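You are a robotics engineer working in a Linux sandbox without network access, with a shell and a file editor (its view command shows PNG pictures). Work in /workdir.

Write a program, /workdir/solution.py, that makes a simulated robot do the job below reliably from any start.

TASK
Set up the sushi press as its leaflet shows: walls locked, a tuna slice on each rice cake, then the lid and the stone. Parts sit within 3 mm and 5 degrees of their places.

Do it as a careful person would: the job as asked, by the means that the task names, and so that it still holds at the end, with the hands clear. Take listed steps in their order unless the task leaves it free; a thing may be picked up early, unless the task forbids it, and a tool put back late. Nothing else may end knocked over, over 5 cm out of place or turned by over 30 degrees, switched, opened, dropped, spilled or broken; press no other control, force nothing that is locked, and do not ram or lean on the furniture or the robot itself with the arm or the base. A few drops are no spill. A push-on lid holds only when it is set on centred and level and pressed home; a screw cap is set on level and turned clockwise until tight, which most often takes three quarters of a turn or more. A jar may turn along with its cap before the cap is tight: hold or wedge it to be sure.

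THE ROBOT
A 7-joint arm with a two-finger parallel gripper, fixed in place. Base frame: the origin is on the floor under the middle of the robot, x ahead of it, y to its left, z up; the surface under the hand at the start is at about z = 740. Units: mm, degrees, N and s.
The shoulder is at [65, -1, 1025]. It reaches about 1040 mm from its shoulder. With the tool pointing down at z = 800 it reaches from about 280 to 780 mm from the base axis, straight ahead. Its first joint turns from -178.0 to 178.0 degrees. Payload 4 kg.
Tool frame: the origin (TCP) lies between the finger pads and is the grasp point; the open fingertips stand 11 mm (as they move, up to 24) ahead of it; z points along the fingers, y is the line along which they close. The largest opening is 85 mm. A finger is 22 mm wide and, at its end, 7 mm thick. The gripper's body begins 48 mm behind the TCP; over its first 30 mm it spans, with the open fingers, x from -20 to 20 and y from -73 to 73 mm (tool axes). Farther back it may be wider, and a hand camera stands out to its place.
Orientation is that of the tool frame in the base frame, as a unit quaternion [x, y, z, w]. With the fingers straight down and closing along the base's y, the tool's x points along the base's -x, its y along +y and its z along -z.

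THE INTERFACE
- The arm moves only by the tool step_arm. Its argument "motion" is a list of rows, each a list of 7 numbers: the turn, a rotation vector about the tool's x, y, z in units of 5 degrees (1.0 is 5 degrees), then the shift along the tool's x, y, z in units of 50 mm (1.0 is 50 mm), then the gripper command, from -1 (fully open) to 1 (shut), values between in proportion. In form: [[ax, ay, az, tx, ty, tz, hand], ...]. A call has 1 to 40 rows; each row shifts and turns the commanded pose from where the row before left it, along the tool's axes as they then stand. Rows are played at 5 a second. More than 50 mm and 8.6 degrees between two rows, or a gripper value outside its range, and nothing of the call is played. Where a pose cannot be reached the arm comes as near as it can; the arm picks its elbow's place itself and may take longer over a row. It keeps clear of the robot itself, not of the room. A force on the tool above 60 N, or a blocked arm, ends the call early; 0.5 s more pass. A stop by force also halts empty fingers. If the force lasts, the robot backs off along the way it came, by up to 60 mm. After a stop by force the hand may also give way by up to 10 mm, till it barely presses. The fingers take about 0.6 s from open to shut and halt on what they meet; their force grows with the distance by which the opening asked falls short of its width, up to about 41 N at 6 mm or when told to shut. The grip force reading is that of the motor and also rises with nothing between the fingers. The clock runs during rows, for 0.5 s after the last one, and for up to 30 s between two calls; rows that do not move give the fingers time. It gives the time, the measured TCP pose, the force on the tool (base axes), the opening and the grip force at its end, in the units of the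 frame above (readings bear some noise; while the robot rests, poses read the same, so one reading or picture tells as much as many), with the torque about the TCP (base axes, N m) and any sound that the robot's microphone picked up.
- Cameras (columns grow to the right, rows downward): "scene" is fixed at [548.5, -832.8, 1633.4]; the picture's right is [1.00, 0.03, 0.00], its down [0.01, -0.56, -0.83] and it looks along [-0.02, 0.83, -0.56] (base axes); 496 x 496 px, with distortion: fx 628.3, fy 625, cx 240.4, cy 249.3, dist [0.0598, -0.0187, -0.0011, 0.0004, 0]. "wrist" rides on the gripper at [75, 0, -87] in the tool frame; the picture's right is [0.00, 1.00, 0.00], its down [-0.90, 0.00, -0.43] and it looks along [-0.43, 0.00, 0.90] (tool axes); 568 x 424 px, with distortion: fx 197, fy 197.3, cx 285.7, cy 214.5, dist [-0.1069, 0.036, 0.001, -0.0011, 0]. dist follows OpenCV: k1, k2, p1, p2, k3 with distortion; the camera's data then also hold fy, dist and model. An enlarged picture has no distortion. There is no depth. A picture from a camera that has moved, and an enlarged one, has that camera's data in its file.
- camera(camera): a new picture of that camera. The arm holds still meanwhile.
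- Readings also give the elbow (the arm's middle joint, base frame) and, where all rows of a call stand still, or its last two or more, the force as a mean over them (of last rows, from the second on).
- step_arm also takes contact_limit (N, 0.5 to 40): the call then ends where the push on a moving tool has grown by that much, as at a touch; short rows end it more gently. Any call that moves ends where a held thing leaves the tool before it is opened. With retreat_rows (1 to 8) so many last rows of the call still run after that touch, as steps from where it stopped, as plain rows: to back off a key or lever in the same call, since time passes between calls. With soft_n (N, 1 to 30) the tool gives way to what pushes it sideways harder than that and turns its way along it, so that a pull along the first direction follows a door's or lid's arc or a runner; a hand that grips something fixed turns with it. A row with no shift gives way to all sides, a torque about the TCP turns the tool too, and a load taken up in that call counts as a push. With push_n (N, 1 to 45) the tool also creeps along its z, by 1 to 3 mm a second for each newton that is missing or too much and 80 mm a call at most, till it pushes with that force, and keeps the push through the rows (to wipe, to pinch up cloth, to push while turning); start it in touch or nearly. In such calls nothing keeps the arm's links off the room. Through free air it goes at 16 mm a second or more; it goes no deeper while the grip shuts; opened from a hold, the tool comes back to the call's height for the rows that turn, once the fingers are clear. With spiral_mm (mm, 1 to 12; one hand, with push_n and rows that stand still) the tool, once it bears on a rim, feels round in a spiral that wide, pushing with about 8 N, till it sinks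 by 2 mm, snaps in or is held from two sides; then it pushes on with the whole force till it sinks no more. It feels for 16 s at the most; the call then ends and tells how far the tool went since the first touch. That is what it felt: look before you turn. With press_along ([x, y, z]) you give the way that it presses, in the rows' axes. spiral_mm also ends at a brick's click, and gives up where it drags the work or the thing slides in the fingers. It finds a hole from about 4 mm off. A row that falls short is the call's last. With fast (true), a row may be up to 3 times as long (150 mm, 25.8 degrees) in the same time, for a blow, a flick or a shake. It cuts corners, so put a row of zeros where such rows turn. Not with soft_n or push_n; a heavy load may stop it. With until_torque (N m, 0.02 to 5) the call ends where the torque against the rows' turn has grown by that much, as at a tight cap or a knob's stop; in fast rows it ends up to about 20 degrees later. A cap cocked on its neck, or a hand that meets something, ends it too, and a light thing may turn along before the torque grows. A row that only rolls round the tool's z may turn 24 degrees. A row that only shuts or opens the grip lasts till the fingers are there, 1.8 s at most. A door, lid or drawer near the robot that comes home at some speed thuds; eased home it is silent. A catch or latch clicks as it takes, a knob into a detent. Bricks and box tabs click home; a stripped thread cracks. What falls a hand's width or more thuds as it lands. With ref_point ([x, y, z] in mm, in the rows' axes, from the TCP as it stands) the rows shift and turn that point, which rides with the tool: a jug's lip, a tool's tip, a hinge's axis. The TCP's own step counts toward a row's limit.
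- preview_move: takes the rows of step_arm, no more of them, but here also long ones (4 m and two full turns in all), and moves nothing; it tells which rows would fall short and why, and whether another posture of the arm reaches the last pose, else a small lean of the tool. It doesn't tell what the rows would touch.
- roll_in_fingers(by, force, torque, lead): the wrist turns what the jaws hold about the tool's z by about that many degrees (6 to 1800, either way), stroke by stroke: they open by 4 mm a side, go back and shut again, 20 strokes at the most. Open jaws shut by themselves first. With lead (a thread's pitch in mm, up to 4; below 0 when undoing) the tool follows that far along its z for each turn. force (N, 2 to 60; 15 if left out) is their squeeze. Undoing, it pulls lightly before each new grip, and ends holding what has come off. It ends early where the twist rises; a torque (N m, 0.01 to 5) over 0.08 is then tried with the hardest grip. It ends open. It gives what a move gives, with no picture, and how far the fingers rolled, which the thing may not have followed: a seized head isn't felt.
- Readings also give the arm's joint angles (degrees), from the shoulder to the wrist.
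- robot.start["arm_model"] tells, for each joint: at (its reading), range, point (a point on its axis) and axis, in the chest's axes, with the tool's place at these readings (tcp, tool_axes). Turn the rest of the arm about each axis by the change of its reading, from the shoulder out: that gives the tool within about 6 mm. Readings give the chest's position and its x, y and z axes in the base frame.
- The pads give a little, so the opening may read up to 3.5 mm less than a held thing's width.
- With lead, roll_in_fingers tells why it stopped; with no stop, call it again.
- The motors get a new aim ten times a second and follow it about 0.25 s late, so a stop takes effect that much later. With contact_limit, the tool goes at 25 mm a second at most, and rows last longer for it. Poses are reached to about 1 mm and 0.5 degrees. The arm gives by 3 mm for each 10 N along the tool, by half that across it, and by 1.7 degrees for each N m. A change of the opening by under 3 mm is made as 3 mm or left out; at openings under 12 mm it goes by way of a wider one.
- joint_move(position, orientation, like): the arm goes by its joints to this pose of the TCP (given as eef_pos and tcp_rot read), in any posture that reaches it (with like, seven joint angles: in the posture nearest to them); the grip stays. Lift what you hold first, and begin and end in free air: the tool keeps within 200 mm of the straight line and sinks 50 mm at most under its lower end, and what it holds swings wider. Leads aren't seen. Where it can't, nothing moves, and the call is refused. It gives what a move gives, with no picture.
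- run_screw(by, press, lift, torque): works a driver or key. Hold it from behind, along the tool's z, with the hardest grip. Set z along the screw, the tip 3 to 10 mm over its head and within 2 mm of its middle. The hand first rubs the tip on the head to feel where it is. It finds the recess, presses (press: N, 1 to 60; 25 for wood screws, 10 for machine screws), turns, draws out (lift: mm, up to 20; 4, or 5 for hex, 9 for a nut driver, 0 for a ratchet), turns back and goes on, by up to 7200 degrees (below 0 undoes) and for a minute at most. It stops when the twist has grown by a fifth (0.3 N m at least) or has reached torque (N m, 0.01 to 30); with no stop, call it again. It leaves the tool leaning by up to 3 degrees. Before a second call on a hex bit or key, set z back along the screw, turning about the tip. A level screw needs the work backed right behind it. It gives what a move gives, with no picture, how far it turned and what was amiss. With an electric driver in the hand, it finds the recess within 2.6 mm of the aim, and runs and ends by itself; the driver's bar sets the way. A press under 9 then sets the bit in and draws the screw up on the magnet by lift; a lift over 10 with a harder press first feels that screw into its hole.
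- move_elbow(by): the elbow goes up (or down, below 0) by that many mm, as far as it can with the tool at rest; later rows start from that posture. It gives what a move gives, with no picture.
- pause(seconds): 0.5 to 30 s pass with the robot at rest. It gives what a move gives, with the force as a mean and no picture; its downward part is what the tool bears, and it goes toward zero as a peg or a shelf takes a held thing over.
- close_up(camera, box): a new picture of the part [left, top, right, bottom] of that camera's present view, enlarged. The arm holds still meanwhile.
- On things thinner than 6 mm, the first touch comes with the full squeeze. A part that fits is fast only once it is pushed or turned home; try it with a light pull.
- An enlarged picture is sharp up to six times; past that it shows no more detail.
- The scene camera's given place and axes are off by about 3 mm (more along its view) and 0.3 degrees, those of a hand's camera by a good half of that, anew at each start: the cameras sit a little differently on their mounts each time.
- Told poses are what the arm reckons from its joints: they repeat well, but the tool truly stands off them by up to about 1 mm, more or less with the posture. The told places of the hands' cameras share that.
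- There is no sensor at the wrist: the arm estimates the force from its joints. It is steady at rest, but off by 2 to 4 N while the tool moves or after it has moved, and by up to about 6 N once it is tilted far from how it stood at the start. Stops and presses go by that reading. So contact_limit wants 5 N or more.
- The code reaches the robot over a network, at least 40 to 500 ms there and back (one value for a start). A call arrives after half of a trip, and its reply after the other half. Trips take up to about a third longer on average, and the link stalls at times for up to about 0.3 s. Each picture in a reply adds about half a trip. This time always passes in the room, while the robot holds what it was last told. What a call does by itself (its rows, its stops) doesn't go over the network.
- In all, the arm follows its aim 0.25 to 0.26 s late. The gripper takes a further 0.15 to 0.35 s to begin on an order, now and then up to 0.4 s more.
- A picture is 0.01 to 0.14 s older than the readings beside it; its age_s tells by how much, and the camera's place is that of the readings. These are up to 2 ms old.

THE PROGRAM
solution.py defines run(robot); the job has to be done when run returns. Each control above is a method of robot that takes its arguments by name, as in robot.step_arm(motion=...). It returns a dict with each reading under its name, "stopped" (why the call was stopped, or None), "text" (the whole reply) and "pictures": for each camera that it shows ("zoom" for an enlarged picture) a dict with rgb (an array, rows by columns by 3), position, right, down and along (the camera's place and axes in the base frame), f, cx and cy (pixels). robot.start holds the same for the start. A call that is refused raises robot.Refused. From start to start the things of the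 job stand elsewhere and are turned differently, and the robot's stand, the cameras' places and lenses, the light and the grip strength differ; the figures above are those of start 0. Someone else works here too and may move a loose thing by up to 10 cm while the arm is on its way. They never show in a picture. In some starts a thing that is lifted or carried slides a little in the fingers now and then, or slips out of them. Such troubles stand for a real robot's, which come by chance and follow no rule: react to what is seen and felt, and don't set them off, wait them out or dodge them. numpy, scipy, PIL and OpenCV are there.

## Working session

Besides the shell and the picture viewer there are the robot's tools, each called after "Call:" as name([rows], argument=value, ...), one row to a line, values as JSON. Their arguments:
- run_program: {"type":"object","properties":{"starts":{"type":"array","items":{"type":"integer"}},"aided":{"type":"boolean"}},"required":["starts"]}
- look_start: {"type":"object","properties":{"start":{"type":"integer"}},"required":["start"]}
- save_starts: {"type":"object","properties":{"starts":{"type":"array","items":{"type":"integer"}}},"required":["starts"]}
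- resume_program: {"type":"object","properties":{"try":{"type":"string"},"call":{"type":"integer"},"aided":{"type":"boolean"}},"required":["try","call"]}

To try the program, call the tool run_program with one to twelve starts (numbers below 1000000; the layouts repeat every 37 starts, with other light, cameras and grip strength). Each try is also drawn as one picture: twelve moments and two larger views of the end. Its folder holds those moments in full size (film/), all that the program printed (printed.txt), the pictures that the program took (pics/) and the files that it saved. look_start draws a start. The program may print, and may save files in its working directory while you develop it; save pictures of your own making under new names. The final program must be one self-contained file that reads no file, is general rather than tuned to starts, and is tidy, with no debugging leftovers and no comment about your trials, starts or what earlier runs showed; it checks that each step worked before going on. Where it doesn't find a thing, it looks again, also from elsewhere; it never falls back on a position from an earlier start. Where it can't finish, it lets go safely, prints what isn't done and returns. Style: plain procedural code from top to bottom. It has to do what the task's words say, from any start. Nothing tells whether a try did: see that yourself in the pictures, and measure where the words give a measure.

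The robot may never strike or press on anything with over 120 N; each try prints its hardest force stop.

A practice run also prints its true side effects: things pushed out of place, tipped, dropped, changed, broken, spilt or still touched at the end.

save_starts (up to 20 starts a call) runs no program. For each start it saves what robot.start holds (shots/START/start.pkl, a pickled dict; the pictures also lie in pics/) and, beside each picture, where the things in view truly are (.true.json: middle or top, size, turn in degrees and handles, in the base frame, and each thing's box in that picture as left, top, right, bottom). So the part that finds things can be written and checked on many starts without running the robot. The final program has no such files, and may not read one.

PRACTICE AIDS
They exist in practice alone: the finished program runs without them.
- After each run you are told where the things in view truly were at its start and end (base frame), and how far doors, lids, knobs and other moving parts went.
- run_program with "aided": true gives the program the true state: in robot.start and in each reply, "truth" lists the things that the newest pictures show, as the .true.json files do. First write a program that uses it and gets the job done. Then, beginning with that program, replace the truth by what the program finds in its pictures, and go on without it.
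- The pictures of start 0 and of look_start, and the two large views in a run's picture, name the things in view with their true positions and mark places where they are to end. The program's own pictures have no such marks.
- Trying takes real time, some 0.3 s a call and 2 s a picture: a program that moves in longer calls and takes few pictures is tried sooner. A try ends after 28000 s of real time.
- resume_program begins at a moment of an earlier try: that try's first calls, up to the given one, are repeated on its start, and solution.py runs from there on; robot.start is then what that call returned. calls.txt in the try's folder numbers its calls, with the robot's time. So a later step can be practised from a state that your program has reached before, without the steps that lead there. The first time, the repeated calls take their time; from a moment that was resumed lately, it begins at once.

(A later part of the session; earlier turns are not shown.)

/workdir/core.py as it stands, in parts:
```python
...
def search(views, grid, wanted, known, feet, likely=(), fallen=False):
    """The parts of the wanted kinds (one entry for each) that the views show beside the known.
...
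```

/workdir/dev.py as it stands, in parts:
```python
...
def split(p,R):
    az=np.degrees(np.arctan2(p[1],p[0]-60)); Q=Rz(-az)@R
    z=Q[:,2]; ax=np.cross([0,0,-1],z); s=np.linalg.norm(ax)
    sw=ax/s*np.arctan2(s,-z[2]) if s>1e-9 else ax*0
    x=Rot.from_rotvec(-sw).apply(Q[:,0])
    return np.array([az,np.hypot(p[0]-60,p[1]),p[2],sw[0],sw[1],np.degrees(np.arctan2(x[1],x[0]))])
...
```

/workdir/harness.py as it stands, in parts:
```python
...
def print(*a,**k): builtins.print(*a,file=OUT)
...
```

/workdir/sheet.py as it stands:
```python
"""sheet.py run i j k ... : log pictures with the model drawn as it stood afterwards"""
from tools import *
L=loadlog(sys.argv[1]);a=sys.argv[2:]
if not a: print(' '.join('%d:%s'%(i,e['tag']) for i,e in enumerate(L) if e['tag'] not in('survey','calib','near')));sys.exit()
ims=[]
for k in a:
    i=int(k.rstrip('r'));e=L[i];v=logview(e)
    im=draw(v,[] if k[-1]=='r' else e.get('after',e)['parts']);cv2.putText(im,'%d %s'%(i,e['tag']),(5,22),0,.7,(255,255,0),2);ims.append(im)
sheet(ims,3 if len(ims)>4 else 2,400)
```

```bash
cd /workdir && export OMP_NUM_THREADS=1 OPENBLAS_NUM_THREADS=1 && python3 sheet.py 033_start1 76 77 78 83 84 99r; sed -n 128,200p runs/033_start1/log.txt | cut -c1-200 | grep -v -E "^       (tuna|lid|stone|base)"
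```

```text
[ 379.2]   GRIP rice 44.4 43.1 2.1
[ 383.8]   in hand True s0.50 TRUE-fit [ 0.4 -1.1 -0.4] yaw -49 tilt 0 slid(tool) [ 0.17 -0.04  0.38] [-0.08  0.   -0.29] w 43.1 f 1.3 joints [36. 46. -5. 75.  4. 59.  1.]
[ 383.8]   press True [476.49 392.15 752.  ] yaw 131.68 tilt 0.00 s0.91
[ 388.7]   feel short -0.29 side [ 0.2  -0.3   0.28] F [1.0, -0.4, 0.4] 
[ 391.7]   opening 59.0 -> 59.1 0.1
[ 397.0]   press True [476.76 392.67 752.  ] yaw 131.80 tilt 0.01 s0.98
[ 397.0] SITS 6 rice cake False rel [-51.88  -1.14  25.06] rot [-0.08  0.31 -0.06] s0.74 TRUE-fit [-1.2 -0.8 -3.1] yaw -48 tilt 0
Trying again: the rice cake doesn't sit right
[ 405.7]   press True [476.95 392.87 752.14] yaw 131.80 tilt 0.00 s0.95
[ 405.7] look_near [512.18 354.75 777.07] cpu 11
       rice cake [509.34 358.22 774.19] yaw 130.56 tilt 7.19 s0.82
[ 405.7] missing []
[ 420.8] inspect rice cake True [508.55 358.31 774.64] yaw 131.65 tilt 0.01 s0.92
[ 420.8] plan None cpu 2.7 None
[ 420.8] NUDGE rel [-46.82  -0.52  22.51] rot [ 0.01  0.01 -0.15] TRUE-fit [ 2.4 -4.3 -0.6] yaw -48 tilt 0
[ 430.3]   feel short 0.97 side [-0.25  0.11 -0.97] F [0.3, -1.3, 3.3] 
[ 431.2]   feel short 0.92 side [ 0.28 -0.93 -0.07] F [0.4, 0.9, 3.2] 
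Trying again: there is no way to take the rice cake
[ 441.2]   press True [476.78 392.93 752.2 ] yaw 131.78 tilt 0.00 s0.97
[ 441.2] look_near [508.55 358.31 774.64] cpu 11
       rice cake [510.89 358.7  779.11] yaw -50.04 tilt 9.88 s0.80
[ 441.2] missing []
[ 456.7] inspect rice cake True [507.69 356.67 779.95] yaw -48.30 tilt 7.62 s0.84
[ 456.7] plan None cpu 2.4 None
[ 456.7] NUDGE rel [-47.64   1.1   27.75] rot [  7.48   1.31 179.92] TRUE-fit [ 4.3 -4.7 -5.9] yaw -49 tilt 0
[ 465.9]   feel short -0.51 side [-0.31  0.27  0.48] F [-0.2, 0.0, 1.8] 
[ 467.4]   feel short -0.76 side [-0.31  0.92 -0.12] F [-0.5, 0.1, 0.3] 
[ 476.2]   feel short -0.19 side [-0.38 -0.23  0.18] F [-0.4, -0.3, 1.2] 
Trying again: there is no way to take the rice cake
[ 486.1]   press True [476.69 393.16 752.11] yaw 131.78 tilt 0.00 s0.96
[ 486.1] look_near [507.69 356.67 779.95] cpu 4
       rice cake [513.09 353.69 773.85] yaw 131.56 tilt 0.63 s0.95
[ 486.1] missing []
[ 494.1] inspect rice cake True [513.26 353.22 774.67] yaw 131.50 tilt 0.00 s0.95
[ 494.1] plan None cpu 2.5 None
[ 494.1] NUDGE rel [-54.14  -0.66  22.56] rot [ 0.    0.   -0.28] TRUE-fit [-1.3 -1.2 -0.7] yaw -48 tilt 0
[ 503.0]   feel short -0.15 side [1.26 0.42 0.04] F [-0.3, 1.1, 2.1] 
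[ 503.9]   feel short 0.40 side [-0.79  0.05 -0.06] F [0.0, -1.0, 1.5] 
Trying again: there is no way to take the rice cake
[ 513.4]   press True [476.53 393.02 752.01] yaw 131.93 tilt 0.01 s0.96
[ 513.4] look_near [513.26 353.22 774.67] cpu 4
       rice cake [513.18 353.58 773.58] yaw 131.83 tilt 0.46 s0.95
[ 513.4] missing []
[ 521.4] inspect rice cake True [512.98 353.   774.49] yaw 131.56 tilt 0.00 s0.95
[ 521.4] plan None cpu 2.6 None
[ 521.4] NUDGE rel [-54.13  -0.37  22.48] rot [-0.01  0.   -0.37] TRUE-fit [-1.  -1.  -0.5] yaw -48 tilt 0
[ 530.4]   feel short 0.34 side [-0.22  0.4  -0.46] F [-0.5, 0.3, 1.2] 
[ 531.3]   feel short 0.13 side [-0.55 -0.39  0.04] F [0.8, -0.9, 0.6] 
Trying again: there is no way to take the rice cake
```

View /tmp/a.png

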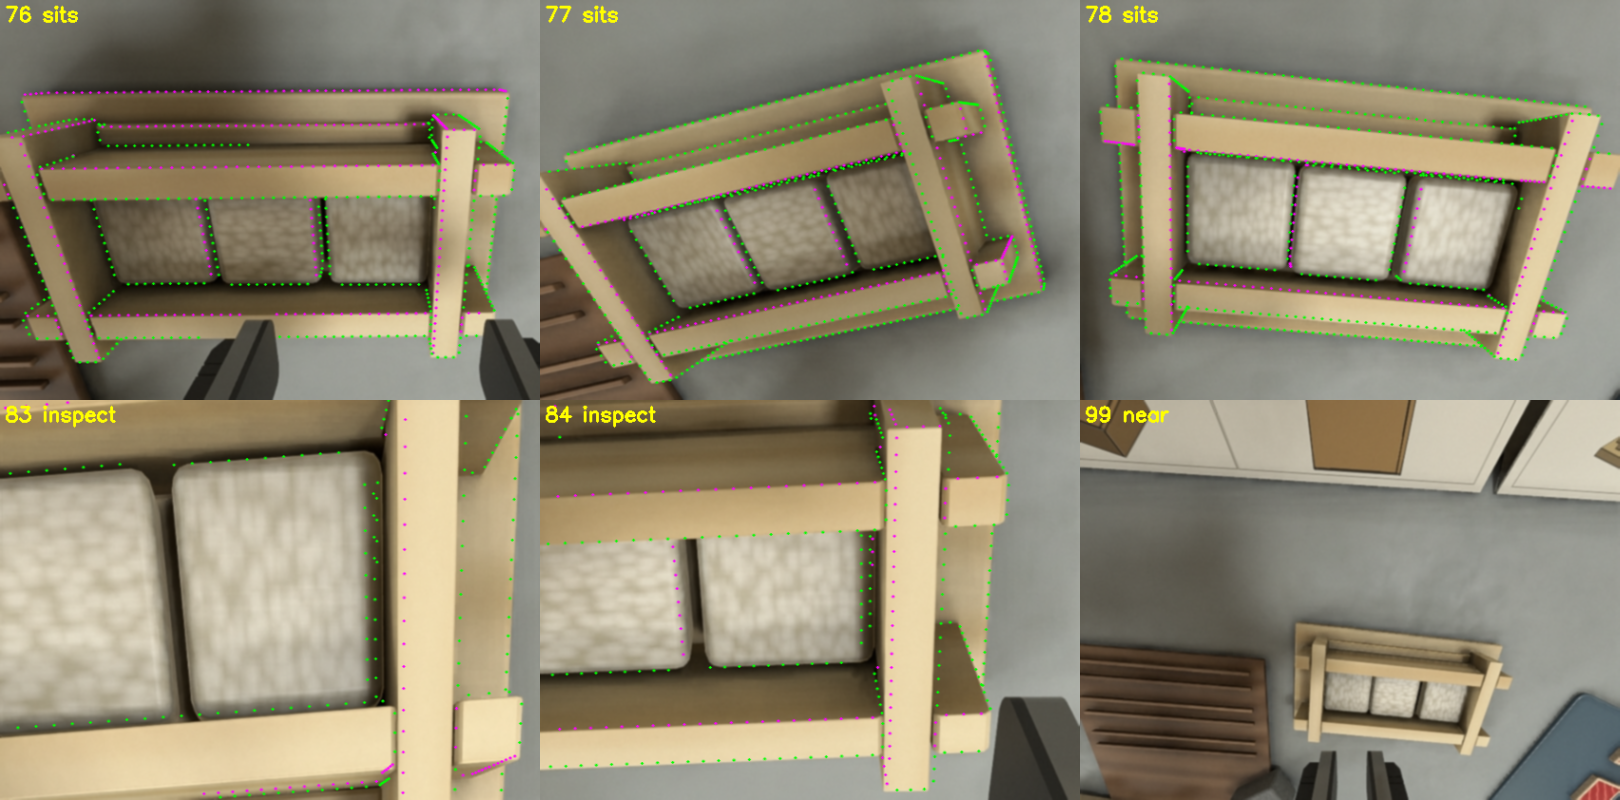

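```bash
cd /workdir && cat > t17.py <<'EOF'
import glob,re,numpy as np,sys
np.set_printoptions(suppress=True,precision=2,linewidth=200)
R={}
for f in sorted(glob.glob('runs/0[23]*_start*/log.txt')):
    if int(f[5:8])<int(sys.argv[1]): continue
    for l in open(f):
        m=re.search(r'SITS (\d+) (.*?) (True|False) rel \[(.*?)\] rot \[(.*?)\] s([\d.]+)(?: TRUE-fit \[(.*?)\])?',l)
        if m:
            rel=np.array(m[4].split(),float);rot=np.array(m[5].split(),float)
            R.setdefault(int(m[1]),[]).append((f[5:16],m[3],rel,rot,float(m[6]),m[7]))
for s in sorted(R):
    a=np.array([r[2] for r in R[s] if r[1]=='True'])
    print(s,len(R[s]),'false',sum(r[1]=='False' for r in R[s]),'mean',a.mean(0),'sd',a.std(0),'min',a.min(0),'max',a.max(0),'smin %.2f'%min(r[4] for r in R[s] if r[1]=='True'))
    for r in R[s]:
        if r[1]=='False': print('     ',*r)
EOF
python3 t17.py 24; cat src/b_shapes.py | sed -n 1,140p
```

```text
0 36 false 0 mean [ 0.08 31.92 28.15] sd [0.45 0.32 0.34] min [-0.94 31.24 27.74] max [ 0.88 32.6  29.21] smin 0.92
1 33 false 0 mean [  0.1  -31.91  28.17] sd [0.47 0.29 0.33] min [ -0.77 -32.42  27.74] max [  0.95 -31.29  29.35] smin 0.91
2 32 false 0 mean [81.4   0.36 28.23] sd [0.4  0.6  0.33] min [80.19 -0.8  27.93] max [82.2   1.83 29.34] smin 0.79
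3 31 false 1 mean [-81.32   0.14  28.2 ] sd [0.24 0.86 0.26] min [-81.98  -1.3   28.  ] max [-80.97   1.83  29.33] smin 0.89
      029_start16 False [-81.47  -2.67  28.16] [  0.15  -0.04 -89.42] 0.6 -2.  -2.1 -0.2
4 29 false 0 mean [ 0.08  0.09 22.3 ] sd [0.44 0.93 0.33] min [-0.6  -2.14 21.85] max [ 1.39  1.89 23.62] smin 0.85
5 27 false 1 mean [49.87 -0.12 22.19] sd [0.82 0.71 0.14] min [48.41 -2.33 21.93] max [51.26  1.34 22.41] smin 0.82
      026_start23 False [47.22 -1.36 22.42] [0.09 0.15 1.02] 0.77 2.6 0.7 8.5
6 27 false 1 mean [-50.46   0.02  22.09] sd [0.64 0.8  0.14] min [-51.69  -2.16  21.84] max [-49.16   1.47  22.4 ] smin 0.66
      033_start1/ False [-51.88  -1.14  25.06] [-0.08  0.31 -0.06] 0.74 -1.2 -0.8 -3.1
7 26 false 0 mean [ 0.02 -0.   37.79] sd [0.47 0.69 0.2 ] min [-0.98 -1.78 37.44] max [ 1.02  1.2  38.41] smin 0.94
8 26 false 1 mean [49.93 -0.11 37.69] sd [0.86 0.81 0.17] min [48.42 -1.91 37.26] max [52.46  1.44 38.03] smin 0.93
      033_start3/ False [48.36  0.26 42.96] [   0.01   -0.12 -179.97] 0.83 -2.7 -0.6  0.1
9 24 false 0 mean [-50.32   0.12  37.62] sd [0.93 0.98 0.15] min [-52.17  -2.14  37.37] max [-48.63   2.61  37.93] smin 0.94
10 25 false 0 mean [-0.14 -0.11 60.14] sd [0.38 0.86 0.25] min [-0.78 -2.05 59.66] max [ 0.46  1.62 60.83] smin 0.70
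11 25 false 0 mean [ 0.14  0.03 81.17] sd [0.61 0.42 0.52] min [-0.93 -0.7  80.32] max [ 1.44  0.87 82.7 ] smin 0.89

# ---------------------------------------------------------------- shapes

def mirrored(x, y, z):
    """A box, given by its three spans, together with its mirror images in x and y."""
    spans = {(tuple(sorted(sx * v for v in x)), tuple(sorted(sy * v for v in y)), z)
             for sx in (1, -1) for sy in (1, -1)}
    return [np.array(span, float).T for span in sorted(spans)]


def within(boxes, points, margin=0.0):
    """Which points lie in one of the boxes, each given by its low and high corner."""
    points = points[..., None, :]
    return ((points > boxes[:, 0] - margin) & (points < boxes[:, 1] + margin)).all(-1).any(-1)


def spread(low, high, step, inset):
    count = max(1, int(round((high - low - 2 * inset) / step)))
    return low + inset + (np.arange(count) + 0.5) * (high - low - 2 * inset) / count


def shape(boxes, radius, colour):
    """A solid made of boxes, with points along its outer edges and on its faces."""
    boxes = np.array(boxes)
    edges, faces = [], []
    for box, k in itertools.product(boxes, range(3)):
        i, j = (k + 1) % 3, (k + 2) % 3
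        ek, ei, ej = np.eye(3)[[k, i, j]]
        for si, sj, t in itertools.product((0, 1), (0, 1), spread(*box[:, k], 4, radius)):
            point = ek * t + ei * box[si, i] + ej * box[sj, j]
            a, b = ei * (2 * si - 1), ej * (2 * sj - 1)
            if not within(boxes, point + 0.3 * np.array([a + b, a - b, b - a])).any():
                edges.append((point, ek, a, b))
        for side, u, v in itertools.product((0, 1), spread(*box[:, i], 8, 1),
                                            spread(*box[:, j], 8, 1)):
            point, normal = ek * box[side, k] + ei * u + ej * v, ek * (2 * side - 1)
            if not within(boxes, point + 0.3 * normal):
                faces.append((point, normal))
    return {"boxes": boxes, "half": boxes[:, 1].max(0), "radius": radius, "colour": colour,
            "edges": np.array(edges), "faces": np.array(faces)}


SHAPES = {
    "base": shape(mirrored((-110, 110), (-60, 60), (-12, 4))
                  + mirrored((-74.4, 74.4), (-25.4, 25.4), (4, 12))
                  + mirrored((-74.4, 74.4), (38.6, 47.4), (4, 12)), 1.0, "wood"),
    "long wall": shape(mirrored((-102, 102), (-6, 6), (-24, 0))
                       + mirrored((-74.4, 74.4), (-6, 6), (0, 24))
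                       + mirrored((87.6, 102), (-6, 6), (0, 24)), 0.6, "wood"),
    "short wall": shape(mirrored((-50, 50), (-6, 6), (0, 24))
                        + mirrored((-25.4, 25.4), (-6, 6), (-24, 0))
                        + mirrored((38.6, 50), (-6, 6), (-24, 0)), 0.6, "wood"),
    "lid": shape(mirrored((-74, 74), (-25, 25), (-17, -1))
                 + mirrored((40, 56), (-20, 20), (-1, 17)), 1.0, "wood"),
    "stone": shape(mirrored((-37, 37), (-23, 23), (-22.5, 22.5)), 5.2, "grey"),
    "rice cake": shape(mirrored((-23.5, 23.5), (-23.5, 23.5), (-10, 10)), 3.6, "rice"),
    "tuna slice": shape(mirrored((-23, 23), (-23, 23), (-5.5, 5.5)), 0.0, "tuna"),
}
# A slice is measured by the red field on its top.
SHAPES["tuna slice"]["edges"] = np.array([
    edge for edge in shape(mirrored((-19.5, 19.5), (-19.5, 19.5), (5, 5.5)), 0, "")["edges"]
    if edge[0, 2] == 5.5])


def inner_points(kind):
    """Points a little way under a part's surface."""
    return SHAPES[kind]["faces"][:, 0] - 4 * SHAPES[kind]["faces"][:, 1]


def corners(boxes):
    return np.vstack([list(itertools.product(*box.T)) for box in boxes])


def fingertip(width):
    """How far the fingertips stand ahead of the TCP at this opening."""
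    return np.sqrt(57.5 ** 2 - (width / 2 - 5.7) ** 2) - 33.0


def hand_boxes(width):
    """The fingers, their links and the gripper's body, in the tool frame."""
    tip, gap = fingertip(width), width / 2
    return np.array(mirrored((-11, 11), (gap, gap + 8), (tip - 7, tip))
                    + mirrored((-11, 11), (gap, gap + 14), (tip - 37, tip - 7))
                    + mirrored((-19.5, 19.5), (gap - 1, gap + 31), (tip - 52, tip - 37))
                    + mirrored((-20, 20), (min(gap, 8), max(gap + 31, 66)), (-80, tip - 52))
                    + mirrored((-20, 20), (-38, 38), (-80, -55))
                    + mirrored((-38, 38), (-45, 45), (-150, -80)))
```

```bash
cd /workdir && cat src/c_fit.py
```

```text
# ---------------------------------------------------------------- fitting shapes to pictures

MOUNT = np.zeros(6)  # how the hand's camera sits off its told place, in its own axes
TINT = {}  # the table's colour as each camera sees it


def told_camera(picture):
    axes = np.array([picture[name] for name in ("right", "down", "along")]).T
    return pose(picture["position"], Rotation.from_matrix(axes).as_matrix())


def make_view(picture, tool=None, width=None):
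    """A picture without distortion, with its camera's data and the hand's state."""
    rgb, f, cx, cy = picture["rgb"], picture["f"], picture["cx"], picture["cy"]
    if "dist" in picture:
        lens = np.array([[f, 0, cx], [0, picture["fy"], cy], [0, 0, 1]])
        plain = np.array([[f, 0, cx], [0, f, cy], [0, 0, 1]])
        rgb = cv2.undistort(rgb, lens, np.array(picture["dist"], float), None, plain)
    return {"rgb": cv2.GaussianBlur(rgb.astype(np.float32), (0, 0), 0.8), "f": f,
            "centre": np.array([cx, cy]), "told": told_camera(picture), "tool": tool, "width": width}


def camera_of(view):
    return view["told"] if view["tool"] is None else view["told"] @ nudged(np.eye(4), MOUNT)


def project(view, points):
    """Pixels of points, and the points in the camera's frame."""
    local = apply(inverse(camera_of(view)), points)
    return view["centre"] + view["f"] * local[..., :2] / np.maximum(local[..., 2:], 1), local


def in_picture(view, pixels, border=2):
    size = np.array(view["rgb"].shape[1::-1])
    return ((pixels > border) & (pixels < size - 1 - border)).all(-1)


def sample(image, pixels):
    """Values of an image at a two-dimensional array of pixels."""
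    return cv2.remap(image, pixels.astype(np.float32), None, cv2.INTER_LINEAR,
                     borderMode=cv2.BORDER_REPLICATE)


def ramp(value, zero, one):
    return np.clip((value - zero) / (one - zero), 0, 1)


def log_colour(rgb):
    """Redness, yellowness and lightness, as logarithms."""
    return np.log(rgb + 4) @ np.array([[1, 0, 1 / 3], [-1, 1, 1 / 3], [0, -1, 1 / 3]], np.float32)


def learn_tint(views):
    """Takes the commonest grey in one camera's views as the colour of the table."""
    pixels = np.vstack([log_colour(view["rgb"][::4, ::4]).reshape(-1, 3) for view in views])
    greys = pixels[(np.hypot(*pixels[:, :2].T) < 0.22) & (pixels[:, 2] > np.log(50))]
    tint = np.median(greys, 0)
    for _ in range(4):
        tint = np.median(greys[np.argsort(np.hypot(*(greys - tint)[:, :2].T))[:len(greys) // 3]], 0)
    TINT[views[0]["tool"] is None] = tint


def colour_match(view, rgb, colour, in_light=False):
    """How well pixels go with a colour, from 0 to 1. Lightness counts only for things in_light."""
    red, yellow, light = np.moveaxis(log_colour(rgb) - TINT[view["tool"] is None], -1, 0)
    if colour == "wood":
        return ramp(yellow, 0.08, 0.14) * ramp(red - 0.75 * yellow, 0.08, 0) * ramp(red, -0.12, -0.05)
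    if colour == "tuna":
        glare = ramp(light, 0.2, 0.35) * ramp(yellow, 0.1, 0.05) * (not in_light)
        return np.maximum(ramp(red - 1.5 * abs(yellow), 0.05, 0.2), glare)
    if colour == "rice":
        pale = ramp(abs(red - 0.04), 0.2, 0.12) * ramp(abs(yellow - 0.04), 0.24, 0.14)
        creamy = 0.7 * ramp(yellow, 0.02, 0.05) * ramp(red, 0.01, 0.03) * ramp(light, -0.9, -0.5)
        bright = np.maximum(ramp(light, 0.1, 0.25), creamy)
        return pale * bright * ramp(yellow, 0.17, 0.11) if in_light else pale
    plain = ramp(np.hypot(red, yellow), 0.11, 0.06)
    if colour == "table":
        return plain * ramp(light, -0.9, -0.6)
    return plain * ramp(light, 0.1, -0.1) if in_light else ramp(np.hypot(red, yellow), 0.2, 0.1)


def shaded(boxes, place, eye, points, margin=0.0):
    """Which points are hidden from the eye by a solid that stands at this place."""
    back = inverse(place)
    eye = apply(back, eye)
    rays = (apply(back, points) - eye)[:, None, :] + 1e-9
    low, high = (boxes[:, 0] - margin - eye) / rays, (boxes[:, 1] + margin - eye) / rays
    enter, leave = np.minimum(low, high).max(-1), np.maximum(low, high).min(-1)
    return ((enter < leave) & (enter < 1) & (leave > 0)).any(-1)


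def in_sight(view, part, others, points):
    """Which points on a part show in the picture."""
    eye = camera_of(view)[:3, 3]
    seen = in_picture(view, project(view, points)[0], 4)
    seen &= ~shaded(SHAPES[part["kind"]]["boxes"], part["pose"], eye, points)
    for other in others:
        if other is not part and seen.any():
            seen[seen] = ~shaded(SHAPES[other["kind"]]["boxes"], other["pose"], eye, points[seen])
    if view["tool"] is not None:
        seen &= ~shaded(hand_boxes(view["width"]), view["tool"], eye, points, 0.5)
    return seen


def edges_in(view, part, others):
    """The part's edge points in sight: places, directions, worth and indices.

    In the picture, the part lies to the right of each direction.
    """
    model, place = SHAPES[part["kind"]], part["pose"]
    points = apply(place, model["edges"][:, 0])
    along, a, b = (model["edges"][:, k] @ place[:3, :3].T for k in (1, 2, 3))
    to_eye = unit(camera_of(view)[:3, 3] - points)
    facing = np.sort([(to_eye * a).sum(1), (to_eye * b).sum(1)], axis=0)
    outline = facing[0] < 0.0
    weight = np.where(outline, np.where(facing[1] > 0.1, 1.0, 0.3), 0.3 * (facing[0] > 0.1))
    seen = (facing[1] > 0) & (weight > 0) & in_sight(view, part, others, points + 0.4 * (a + b))
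    outward = unit(np.cross(along, to_eye))
    side = np.sign((outward * (a + b)).sum(1, keepdims=True))
    outward, along = side * outward, -side * along
    outward[~outline] = unit(a + b)[~outline]
    points = points + model["radius"] * (outward - a - b)
    points -= (model["edges"][:, 0] * part.get("squash", 0)) @ place[:3, :3].T
    return points[seen], along[seen], weight[seen], np.nonzero(seen)[0]


def match_edges(view, points, along, colour, reach):
    """Looks across each edge for the best step in the picture, up to reach (mm) away.

    Gives the distance to it, its strength, and the direction in which the edge point has to
    go to close that distance, all at the point's depth.
    """
    pixels, local = project(view, points)
    tangent = unit(project(view, points + 0.1 * along)[0] - pixels)
    normal = tangent[:, ::-1] * [1, -1]
    scale = local[:, 2] / view["f"]
    count = int(np.clip(reach / np.median(scale), 2.5, 40) * 2)
    steps = np.arange(-count - 2, count + 3) / 2
    line = pixels[:, None] + steps[None, :, None] * normal[:, None]
    profile = sum(sample(view["rgb"], line + k * tangent[:, None]) for k in (-1.5, 0, 1.5)) / 3
    slope = profile[:, 2:] - profile[:, :-2]
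    bright = slope.mean(-1)
    strength = np.sqrt(bright ** 2 + 3 * ((slope - bright[..., None]) ** 2).sum(-1))
    strength /= profile.mean((1, 2))[:, None] + 20
    before, here, after = strength[:, :-2], strength[:, 1:-1], strength[:, 2:]
    inside = sample(view["rgb"], line[:, 2:-2] - 2.5 * normal[:, None])
    sure = 0.25 + 0.75 * colour_match(view, inside, colour)
    worth = here * sure * (here >= before) * (here >= after)
    worth *= np.exp(-(2.4 * steps[2:-2] / count) ** 2)
    best = (np.arange(len(points)), worth.argmax(1))
    bend = np.minimum(before[best] - 2 * here[best] + after[best], -1e-9)
    found = steps[2:-2][best[1]] + np.clip((before[best] - after[best]) / bend / 4, -0.25, 0.25)
    pull = np.c_[normal, -(normal * local[:, :2]).sum(1) / local[:, 2]]
    return found * scale, (here * sure)[best] * (worth[best] > 0), pull, local


def fit(part, views, others=(), reaches=(6, 4, 2.5, 1.5, 1.2), stiff=None, calibrate=False):
    """Moves a part's pose, and on request the camera's mount, onto the edges in the views.

    stiff tells how far the pose may be off its present one, as spreads of the three turns
    and three shifts in the part's own axes.
    """
    first, colour = part["pose"], SHAPES[part["kind"]]["colour"]
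    prior = np.kron(np.eye(2), first[:3, :3].T) / np.array(stiff or [15] * 3 + [15] * 3)[:, None]
    mount_prior = np.diag(1 / np.array([0.2] * 3 + [2.0] * 3)) * (1 if calibrate else 1e4)
    mount_goal = np.zeros(6) if calibrate else MOUNT.copy()
    for reach in reaches:
        rows, gaps, weights = [], [], []
        for view in views:
            points, along, weight, _ = edges_in(view, part, others)
            if len(points) < 4:
                continue
            gap, strength, pull, local = match_edges(view, points, along, colour, reach)
            way = pull @ camera_of(view)[:3, :3].T
            lever = np.radians(np.cross(points - part["pose"][:3, 3], way))
            rows.append(np.c_[lever, way, -np.radians(np.cross(local, pull)), -pull])
            gaps.append(gap)
            weights.append(0.1 * np.clip(strength / 0.06, 0, 1) ** 2 * weight)
        if not rows:
            return
        rows, gaps, weights = np.vstack(rows), np.concatenate(gaps), np.concatenate(weights)
        held = np.block([[prior, np.zeros((6, 6))], [np.zeros((6, 6)), mount_prior]])
        home = np.r_[turn_between(part["pose"], first), first[:3, 3] - part["pose"][:3, 3],
                     mount_goal - MOUNT]
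        change = np.zeros(12)
        for spread_mm in reach * np.array([0.8, 0.5, 0.35, 0.35]):
            trust = weights / (1 + ((gaps - rows @ change) / spread_mm) ** 2) ** 2 / spread_mm
            change = np.linalg.solve((rows.T * trust) @ rows + held.T @ held,
                                     (rows.T * trust) @ gaps + held.T @ held @ home)
        part["pose"] = nudged(part["pose"], change[:6])
        MOUNT[:] += change[6:] * calibrate
```

```bash
cd /workdir && export OMP_NUM_THREADS=1 OPENBLAS_NUM_THREADS=1 && grep -n -E "NUDGE|feel|SITS|CHAOS|KICK|plan|inspect" runs/033_start36/log.txt | cut -c1-250 | sed -n '28,70p'; python3 sheet.py 033_start36 | cut -c1-900
```

```text
75:[ 263.6] inspect rice cake True [655.97 193.33 755.13] yaw 40.40 tilt 0.00 s0.92
76:[ 263.6] plan True cpu 1.4 cost 4.5 lack 0.7 width 47 open 65 release 59 lift 35.6 grip [-0.    0.   18.68] from [ 18. 627. 774.  -0.  -0.  22.] to [ 40. 549. 828.   0.   0.  22.]
77:[ 271.6]   feel short 0.31 side [ 0.33  0.02 -0.31] F [-0.2, -0.7, 1.5] 
82:[ 282.6] CHAOS drop low rice cake [40.5  0.  65. ]
102:[ 310.5] inspect rice cake True [476.86 348.34 785.04] yaw 64.77 tilt 29.06 s0.90
103:[ 310.5] plan None cpu 1.8 None
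104:[ 310.5] NUDGE rel [44.25 -0.98 33.19] rot [ 0.64 27.82  2.71] TRUE-fit [ 1.1 -0.3 -1. ] yaw -26 tilt 29
105:[ 321.3]   feel short -0.49 side [-0.1   0.82  0.49] F [1.2, -0.9, 2.2] 
106:[ 322.7]   feel short -0.12 side [-0.23 -0.01 -0.41] F [0.2, -1.4, 0.3] 
107:[ 330.2]   feel short 0.43 side [-0.47  0.02 -0.44] F [-0.3, -1.4, 0.3] 
120:[ 347.2] inspect rice cake True [478.98 353.42 775.5 ] yaw 60.96 tilt 0.00 s0.96
121:[ 351.6] inspect rice cake True [546.58  99.6  755.76] yaw 40.45 tilt 0.00 s0.95
122:[ 351.6] plan True cpu 1.9 cost 4.5 lack 0.7 width 47 open 65 release 59 lift 35.2 grip [-0.    0.   18.68] from [ 12. 497. 774.   0.  -0.  29.] to [ 36. 457. 828.   0.   0.  27.]
123:[ 360.1]   feel short -0.28 side [-0.69 -0.03  0.29] F [-1.6, -1.0, 1.8] 
128:[ 373.4] CHAOS drop low rice cake [-32.5   0.   65. ]
147:[ 402.1] inspect rice cake True [437.38 276.95 787.68] yaw 152.18 tilt 38.57 s0.93
148:[ 402.1] plan False cpu 12.0 cost 23.8 lack 9.5 width 47 open 52 release 59 lift 0.0 grip [  0.   -19.1   24.89] from [  36.  468.  819.    1.   -1. -154.] to [ 23. 522. 775.  34. -15.  67.]
149:[ 424.3]   feel short 5.77 side [ 0.35  0.73 -5.77] F [-0.9, -0.9, 4.4] stopped in row 10: the force on the tool changed by as much as was asked; the commanded pose now lies on the row's line, as far along as the tool got
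161:[ 446.6] inspect rice cake True [437.35 276.98 787.52] yaw 152.20 tilt 38.53 s0.92
162:[ 446.6] plan False cpu 11.8 cost 26.4 lack 9.8 width 47 open 52 release 59 lift 0.0 grip [  0.   -19.1   24.89] from [ 36. 468. 819.   0.  -1.  26.] to [ 23. 541. 775.  30.  22. -53.]
163:[ 465.8]   feel short 6.34 side [ 0.13  0.31 -6.34] F [-0.9, -0.3, 4.1] stopped in row 10: the force on the tool changed by as much as was asked; the commanded pose now lies on the row's line, as far along as the tool got
175:[ 484.1] inspect rice cake True [437.29 276.98 786.86] yaw 152.27 tilt 38.43 s0.93
176:[ 484.1] plan False cpu 9.7 cost 29.3 lack 10.9 width 47 open 52 release 59 lift 0.0 grip [  0.   -19.1   24.89] from [  36.  468.  818.    0.   -1. -154.] to [ 23. 522. 775.  34. -15.  67.]
177:[ 505.8]   feel short 6.37 side [ 0.18  0.57 -6.37] F [-1.0, -0.3, 5.0] stopped in row 10: the force on the tool changed by as much as was asked; the commanded pose now lies on the row's line, as far along as the tool got
189:[ 528.7] inspect rice cake True [437.54 276.81 787.81] yaw 152.21 tilt 38.44 s0.93
190:[ 528.7] plan False cpu 9.4 cost 30.0 lack 9.4 width 47 open 52 release 59 lift 0.0 grip [  0.   -19.1   24.89] from [ 36. 468. 819.   1.  -1.  26.] to [ 23. 541. 775.  30.  22. -53.]
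191:[ 543.0]   feel short 6.25 side [-0.36  0.55 -6.25] F [-0.4, -0.5, 3.6] stopped in row 9: the force on the tool changed by as much as was asked; the commanded pose now lies on the row's line, as far along as the tool got
203:[ 560.8] inspect rice cake True [437.37 276.95 787.59] yaw 152.22 tilt 38.41 s0.92
204:[ 560.8] plan False cpu 10.1 cost 31.8 lack 9.4 width 47 open 52 release 59 lift 0.0 grip [  0.   -19.1   24.89] from [  36.  468.  819.    1.   -1. -154.] to [ 23. 522. 775.  34. -15.  67.]
205:[ 581.3]   feel short 5.95 side [-0.64  0.13 -5.95] F [-1.3, -0.7, 3.5] stopped in row 10: the force on the tool changed by as much as was asked; the commanded pose now lies on the row's line, as far along as the tool got
217:[ 602.1] inspect rice cake True [437.34 276.86 787.62] yaw 152.32 tilt 38.47 s0.93
218:[ 602.1] plan False cpu 9.7 cost 34.4 lack 9.8 width 47 open 52 release 59 lift 0.0 grip [  0.   -19.1   24.89] from [ 36. 468. 819.   0.  -1.  26.] to [ 23. 541. 775.  30.  22. -53.]
219:[ 616.5]   feel short 6.15 side [-0.59  0.45 -6.14] F [-0.2, -0.2, 4.5] stopped in row 9: the force on the tool changed by as much as was asked; the commanded pose now lies on the row's line, as far along as the tool got
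231:[ 634.0] inspect rice cake True [437.32 276.97 787.97] yaw 152.21 tilt 38.58 s0.93
232:[ 634.0] plan False cpu 9.9 cost 36.1 lack 9.8 width 47 open 52 release 59 lift 0.0 grip [  0.   -19.1   24.89] from [  36.  468.  819.    1.   -1. -154.] to [ 23. 522. 775.  34. -15.  67.]
233:[ 653.2]   feel short 5.71 side [-0.01  0.47 -5.7 ] F [0.2, -0.4, 3.2] stopped in row 9: the force on the tool changed by as much as was asked; the commanded pose now lies on the row's line, as far along as the tool got
245:[ 674.3] inspect rice cake True [437.31 276.85 787.49] yaw 152.24 tilt 38.33 s0.92
246:[ 674.3] plan False cpu 10.1 cost 38.3 lack 9.7 width 47 open 52 release 59 lift 0.0 grip [  0.   -19.1   24.89] from [ 36. 468. 819.   0.  -1.  26.] to [ 23. 541. 775.  30.  22. -53.]
247:[ 691.5]   feel short 6.46 side [ 0.17 -0.46 -6.46] F [0.1, -0.8, 3.9] stopped in row 9: the force on the tool changed by as much as was asked; the commanded pose now lies on the row's line, as far along as the tool got
259:[ 711.1] inspect rice cake True [437.4  277.04 787.6 ] yaw 152.22 tilt 38.56 s0.92
260:[ 711.1] plan False cpu 10.3 cost 40.0 lack 9.6 width 47 open 52 release 59 lift 0.0 grip [  0.   -19.1   24.89] from [  36.  468.  819.    1.   -1. -154.] to [ 23. 522. 775.  34. -15.  67.]
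261:[ 732.3]   feel short 5.81 side [-0.48 -0.51 -5.83] F [-0.8, -2.2, 5.1] stopped in row 9: the force on the tool changed by as much as was asked; the commanded pose now lies on the row's line, as far along as the tool got
273:[ 754.5] inspect rice cake True [437.43 277.05 787.72] yaw 152.31 tilt 38.57 s0.92
0: 1: 20:inspect 21:inspect 22:hover 23:put 24:sits 25:sits 26:sits 27:inspect 28:inspect 29:hover 30:put 31:sits 32:sits 33:sits 34:inspect 35:inspect 36:hover 37:put 38:sits 39:sits 40:sits 41:inspect 42:inspect 43:hover 44:put 45:sits 46:sits 47:sits 48:inspect 49:inspect 50:hover 51:put 52:sits 53:sits 54:sits 55:inspect 56:inspect 57:hover 58:hover 59:hover 64:inspect 65:inspect 70:inspect 71:inspect 72:inspect 73:inspect 74:hover 75:hover 76:hover 81:inspect 82:inspect 83:hover 88:inspect 89:inspect 90:hover 95:inspect 96:inspect 97:hover 102:inspect 103:inspect 104:hover 109:inspect 110:inspect 111:hover 116:inspect 117:inspect 118:hover 123:inspect 124:inspect 125:hover 130:inspect 131:inspect 132:hover 137:inspect 138:inspect 139:hover 144:inspect 145:inspect 146:hover 151:inspect 152:inspect 153:hover 158:inspect 159:inspect 160:hover 165:inspect 166:inspect 167:hover 172:inspe
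```

```bash
cd /workdir && export OMP_NUM_THREADS=1 OPENBLAS_NUM_THREADS=1 && grep -E -A3 "NUDGE" runs/033_start3/log.txt | cut -c1-130; cat ed.py; cat build.sh
```

```text
[ 385.5] NUDGE rel [46.92  0.35 30.08] rot [ 0.13  0.2  91.64] TRUE-fit [ 1.6 -0.2  0.8] yaw 16 tilt 25
[ 395.9]   feel short -0.22 side [-0.23 -0.07  0.21] F [1.8, -0.7, 1.5] 
[ 397.0]   feel short 0.06 side [-0.1   0.92  0.11] F [-0.1, -0.8, 0.4] 
[ 405.2]   feel short -0.66 side [ 0.03 -0.13  0.66] F [1.1, -0.6, 1.6] 
--
[ 426.9] NUDGE rel [47.79  0.19 23.  ] rot [-0.   -0.    0.38] TRUE-fit [-0.3 -0.5 -1. ] yaw 15 tilt 0
[ 441.5]   feel short 0.13 side [ 0.11  0.47 -0.22] F [0.7, -0.3, 1.8] 
[ 442.6]   feel short 0.56 side [ 0.65 -0.19 -0.02] F [0.0, -0.5, 2.0] 
Trying again: there is no way to take the rice cake
--
[ 543.3] NUDGE rel [-48.91   0.96  32.81] rot [   0.62   24.33 -177.65] TRUE-fit [-0.4  0.1 -1.8] yaw 17 tilt 26
[ 552.5]   feel short 0.78 side [ 0.21  0.92 -0.84] F [1.3, -1.3, 2.1] 
[ 553.6]   feel short -1.04 side [ 0.94 -0.77  1.16] F [0.6, -1.0, 0.1] 
[ 562.9]   feel short 1.18 side [-0.29 -0.22 -1.18] F [0.9, -0.5, 0.9] 
--
[ 584.7] NUDGE rel [-47.36   0.15  23.25] rot [-0.01  0.01 90.48] TRUE-fit [-0.1  0.5 -1.3] yaw 15 tilt 0
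[ 600.3]   feel short 1.21 side [-0.24 -0.58 -1.25] F [0.4, -0.6, 1.8] stopped in row 1: the force on the tool changed by as much 
[ 601.3]   feel short -0.19 side [-0.01  0.93 -0.55] F [1.3, -0.7, 0.2] 
Trying again: there is no way to take the rice cake
--
[ 906.2] NUDGE rel [44.08  0.56 44.25] rot [ 0.02  0.03 89.71] TRUE-fit [ 1.4  0.1 -1.3] yaw 14 tilt 14
[ 917.9]   feel short -0.46 side [-0.19 -0.42  0.45] F [-0.3, -0.9, 0.2] 
[ 919.1]   feel short -0.30 side [-0.25  0.03 -0.85] F [-0.1, -0.9, -0.3] 
[ 928.6]   feel short -0.20 side [ 0.18 -0.42  0.19] F [1.2, -0.7, 0.4] 
--
[ 952.0] NUDGE rel [45.59  0.83 38.96] rot [-0.   -0.    1.19] TRUE-fit [-0.1 -0.4 -2. ] yaw 15 tilt 0
[ 966.4]   feel short -0.14 side [-0.81  0.8  -0.1 ] F [0.6, 0.4, 2.1] 
[ 967.6]   feel short 1.56 side [ 1.53  0.32 -0.1 ] F [-0.2, 0.2, -0.4] 
Trying again: there is no way to take the tuna slice
--
[1056.9] NUDGE rel [-48.12   1.95  38.33] rot [-0.  -0.  -1.6] TRUE-fit [ 0.2  0.  -1.4] yaw 13 tilt 0
[1066.7]   feel short 0.70 side [ 0.12 -0.34 -0.7 ] F [0.2, -1.0, 0.8] 
[1067.7]   feel short 0.66 side [-0.76 -0.22 -0.1 ] F [1.3, -0.7, 1.2] 
Trying again: there is no way to take the tuna slice
def sub(f,*pairs):
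    s=open(P(f)).read()
    for a,b in pairs:
        assert s.count(a)==1,(f,a,s.count(a))
        s=s.replace(a,b)
    open(P(f),'w').write(s)
def cut(f,a,b,new=''):
    s=open(P(f)).read();i=s.index(a);j=s.index(b,i) if b else len(s)
    open(P(f),'w').write(s[:i]+new+s[j:]);return s[i:j]
import os
def P(f): return '/workdir/src/'+f if os.path.exists('/workdir/src/'+f) else '/workdir/'+f
#!/bin/bash
cd /workdir; cat src/[a-z]_*.py > core.py
```

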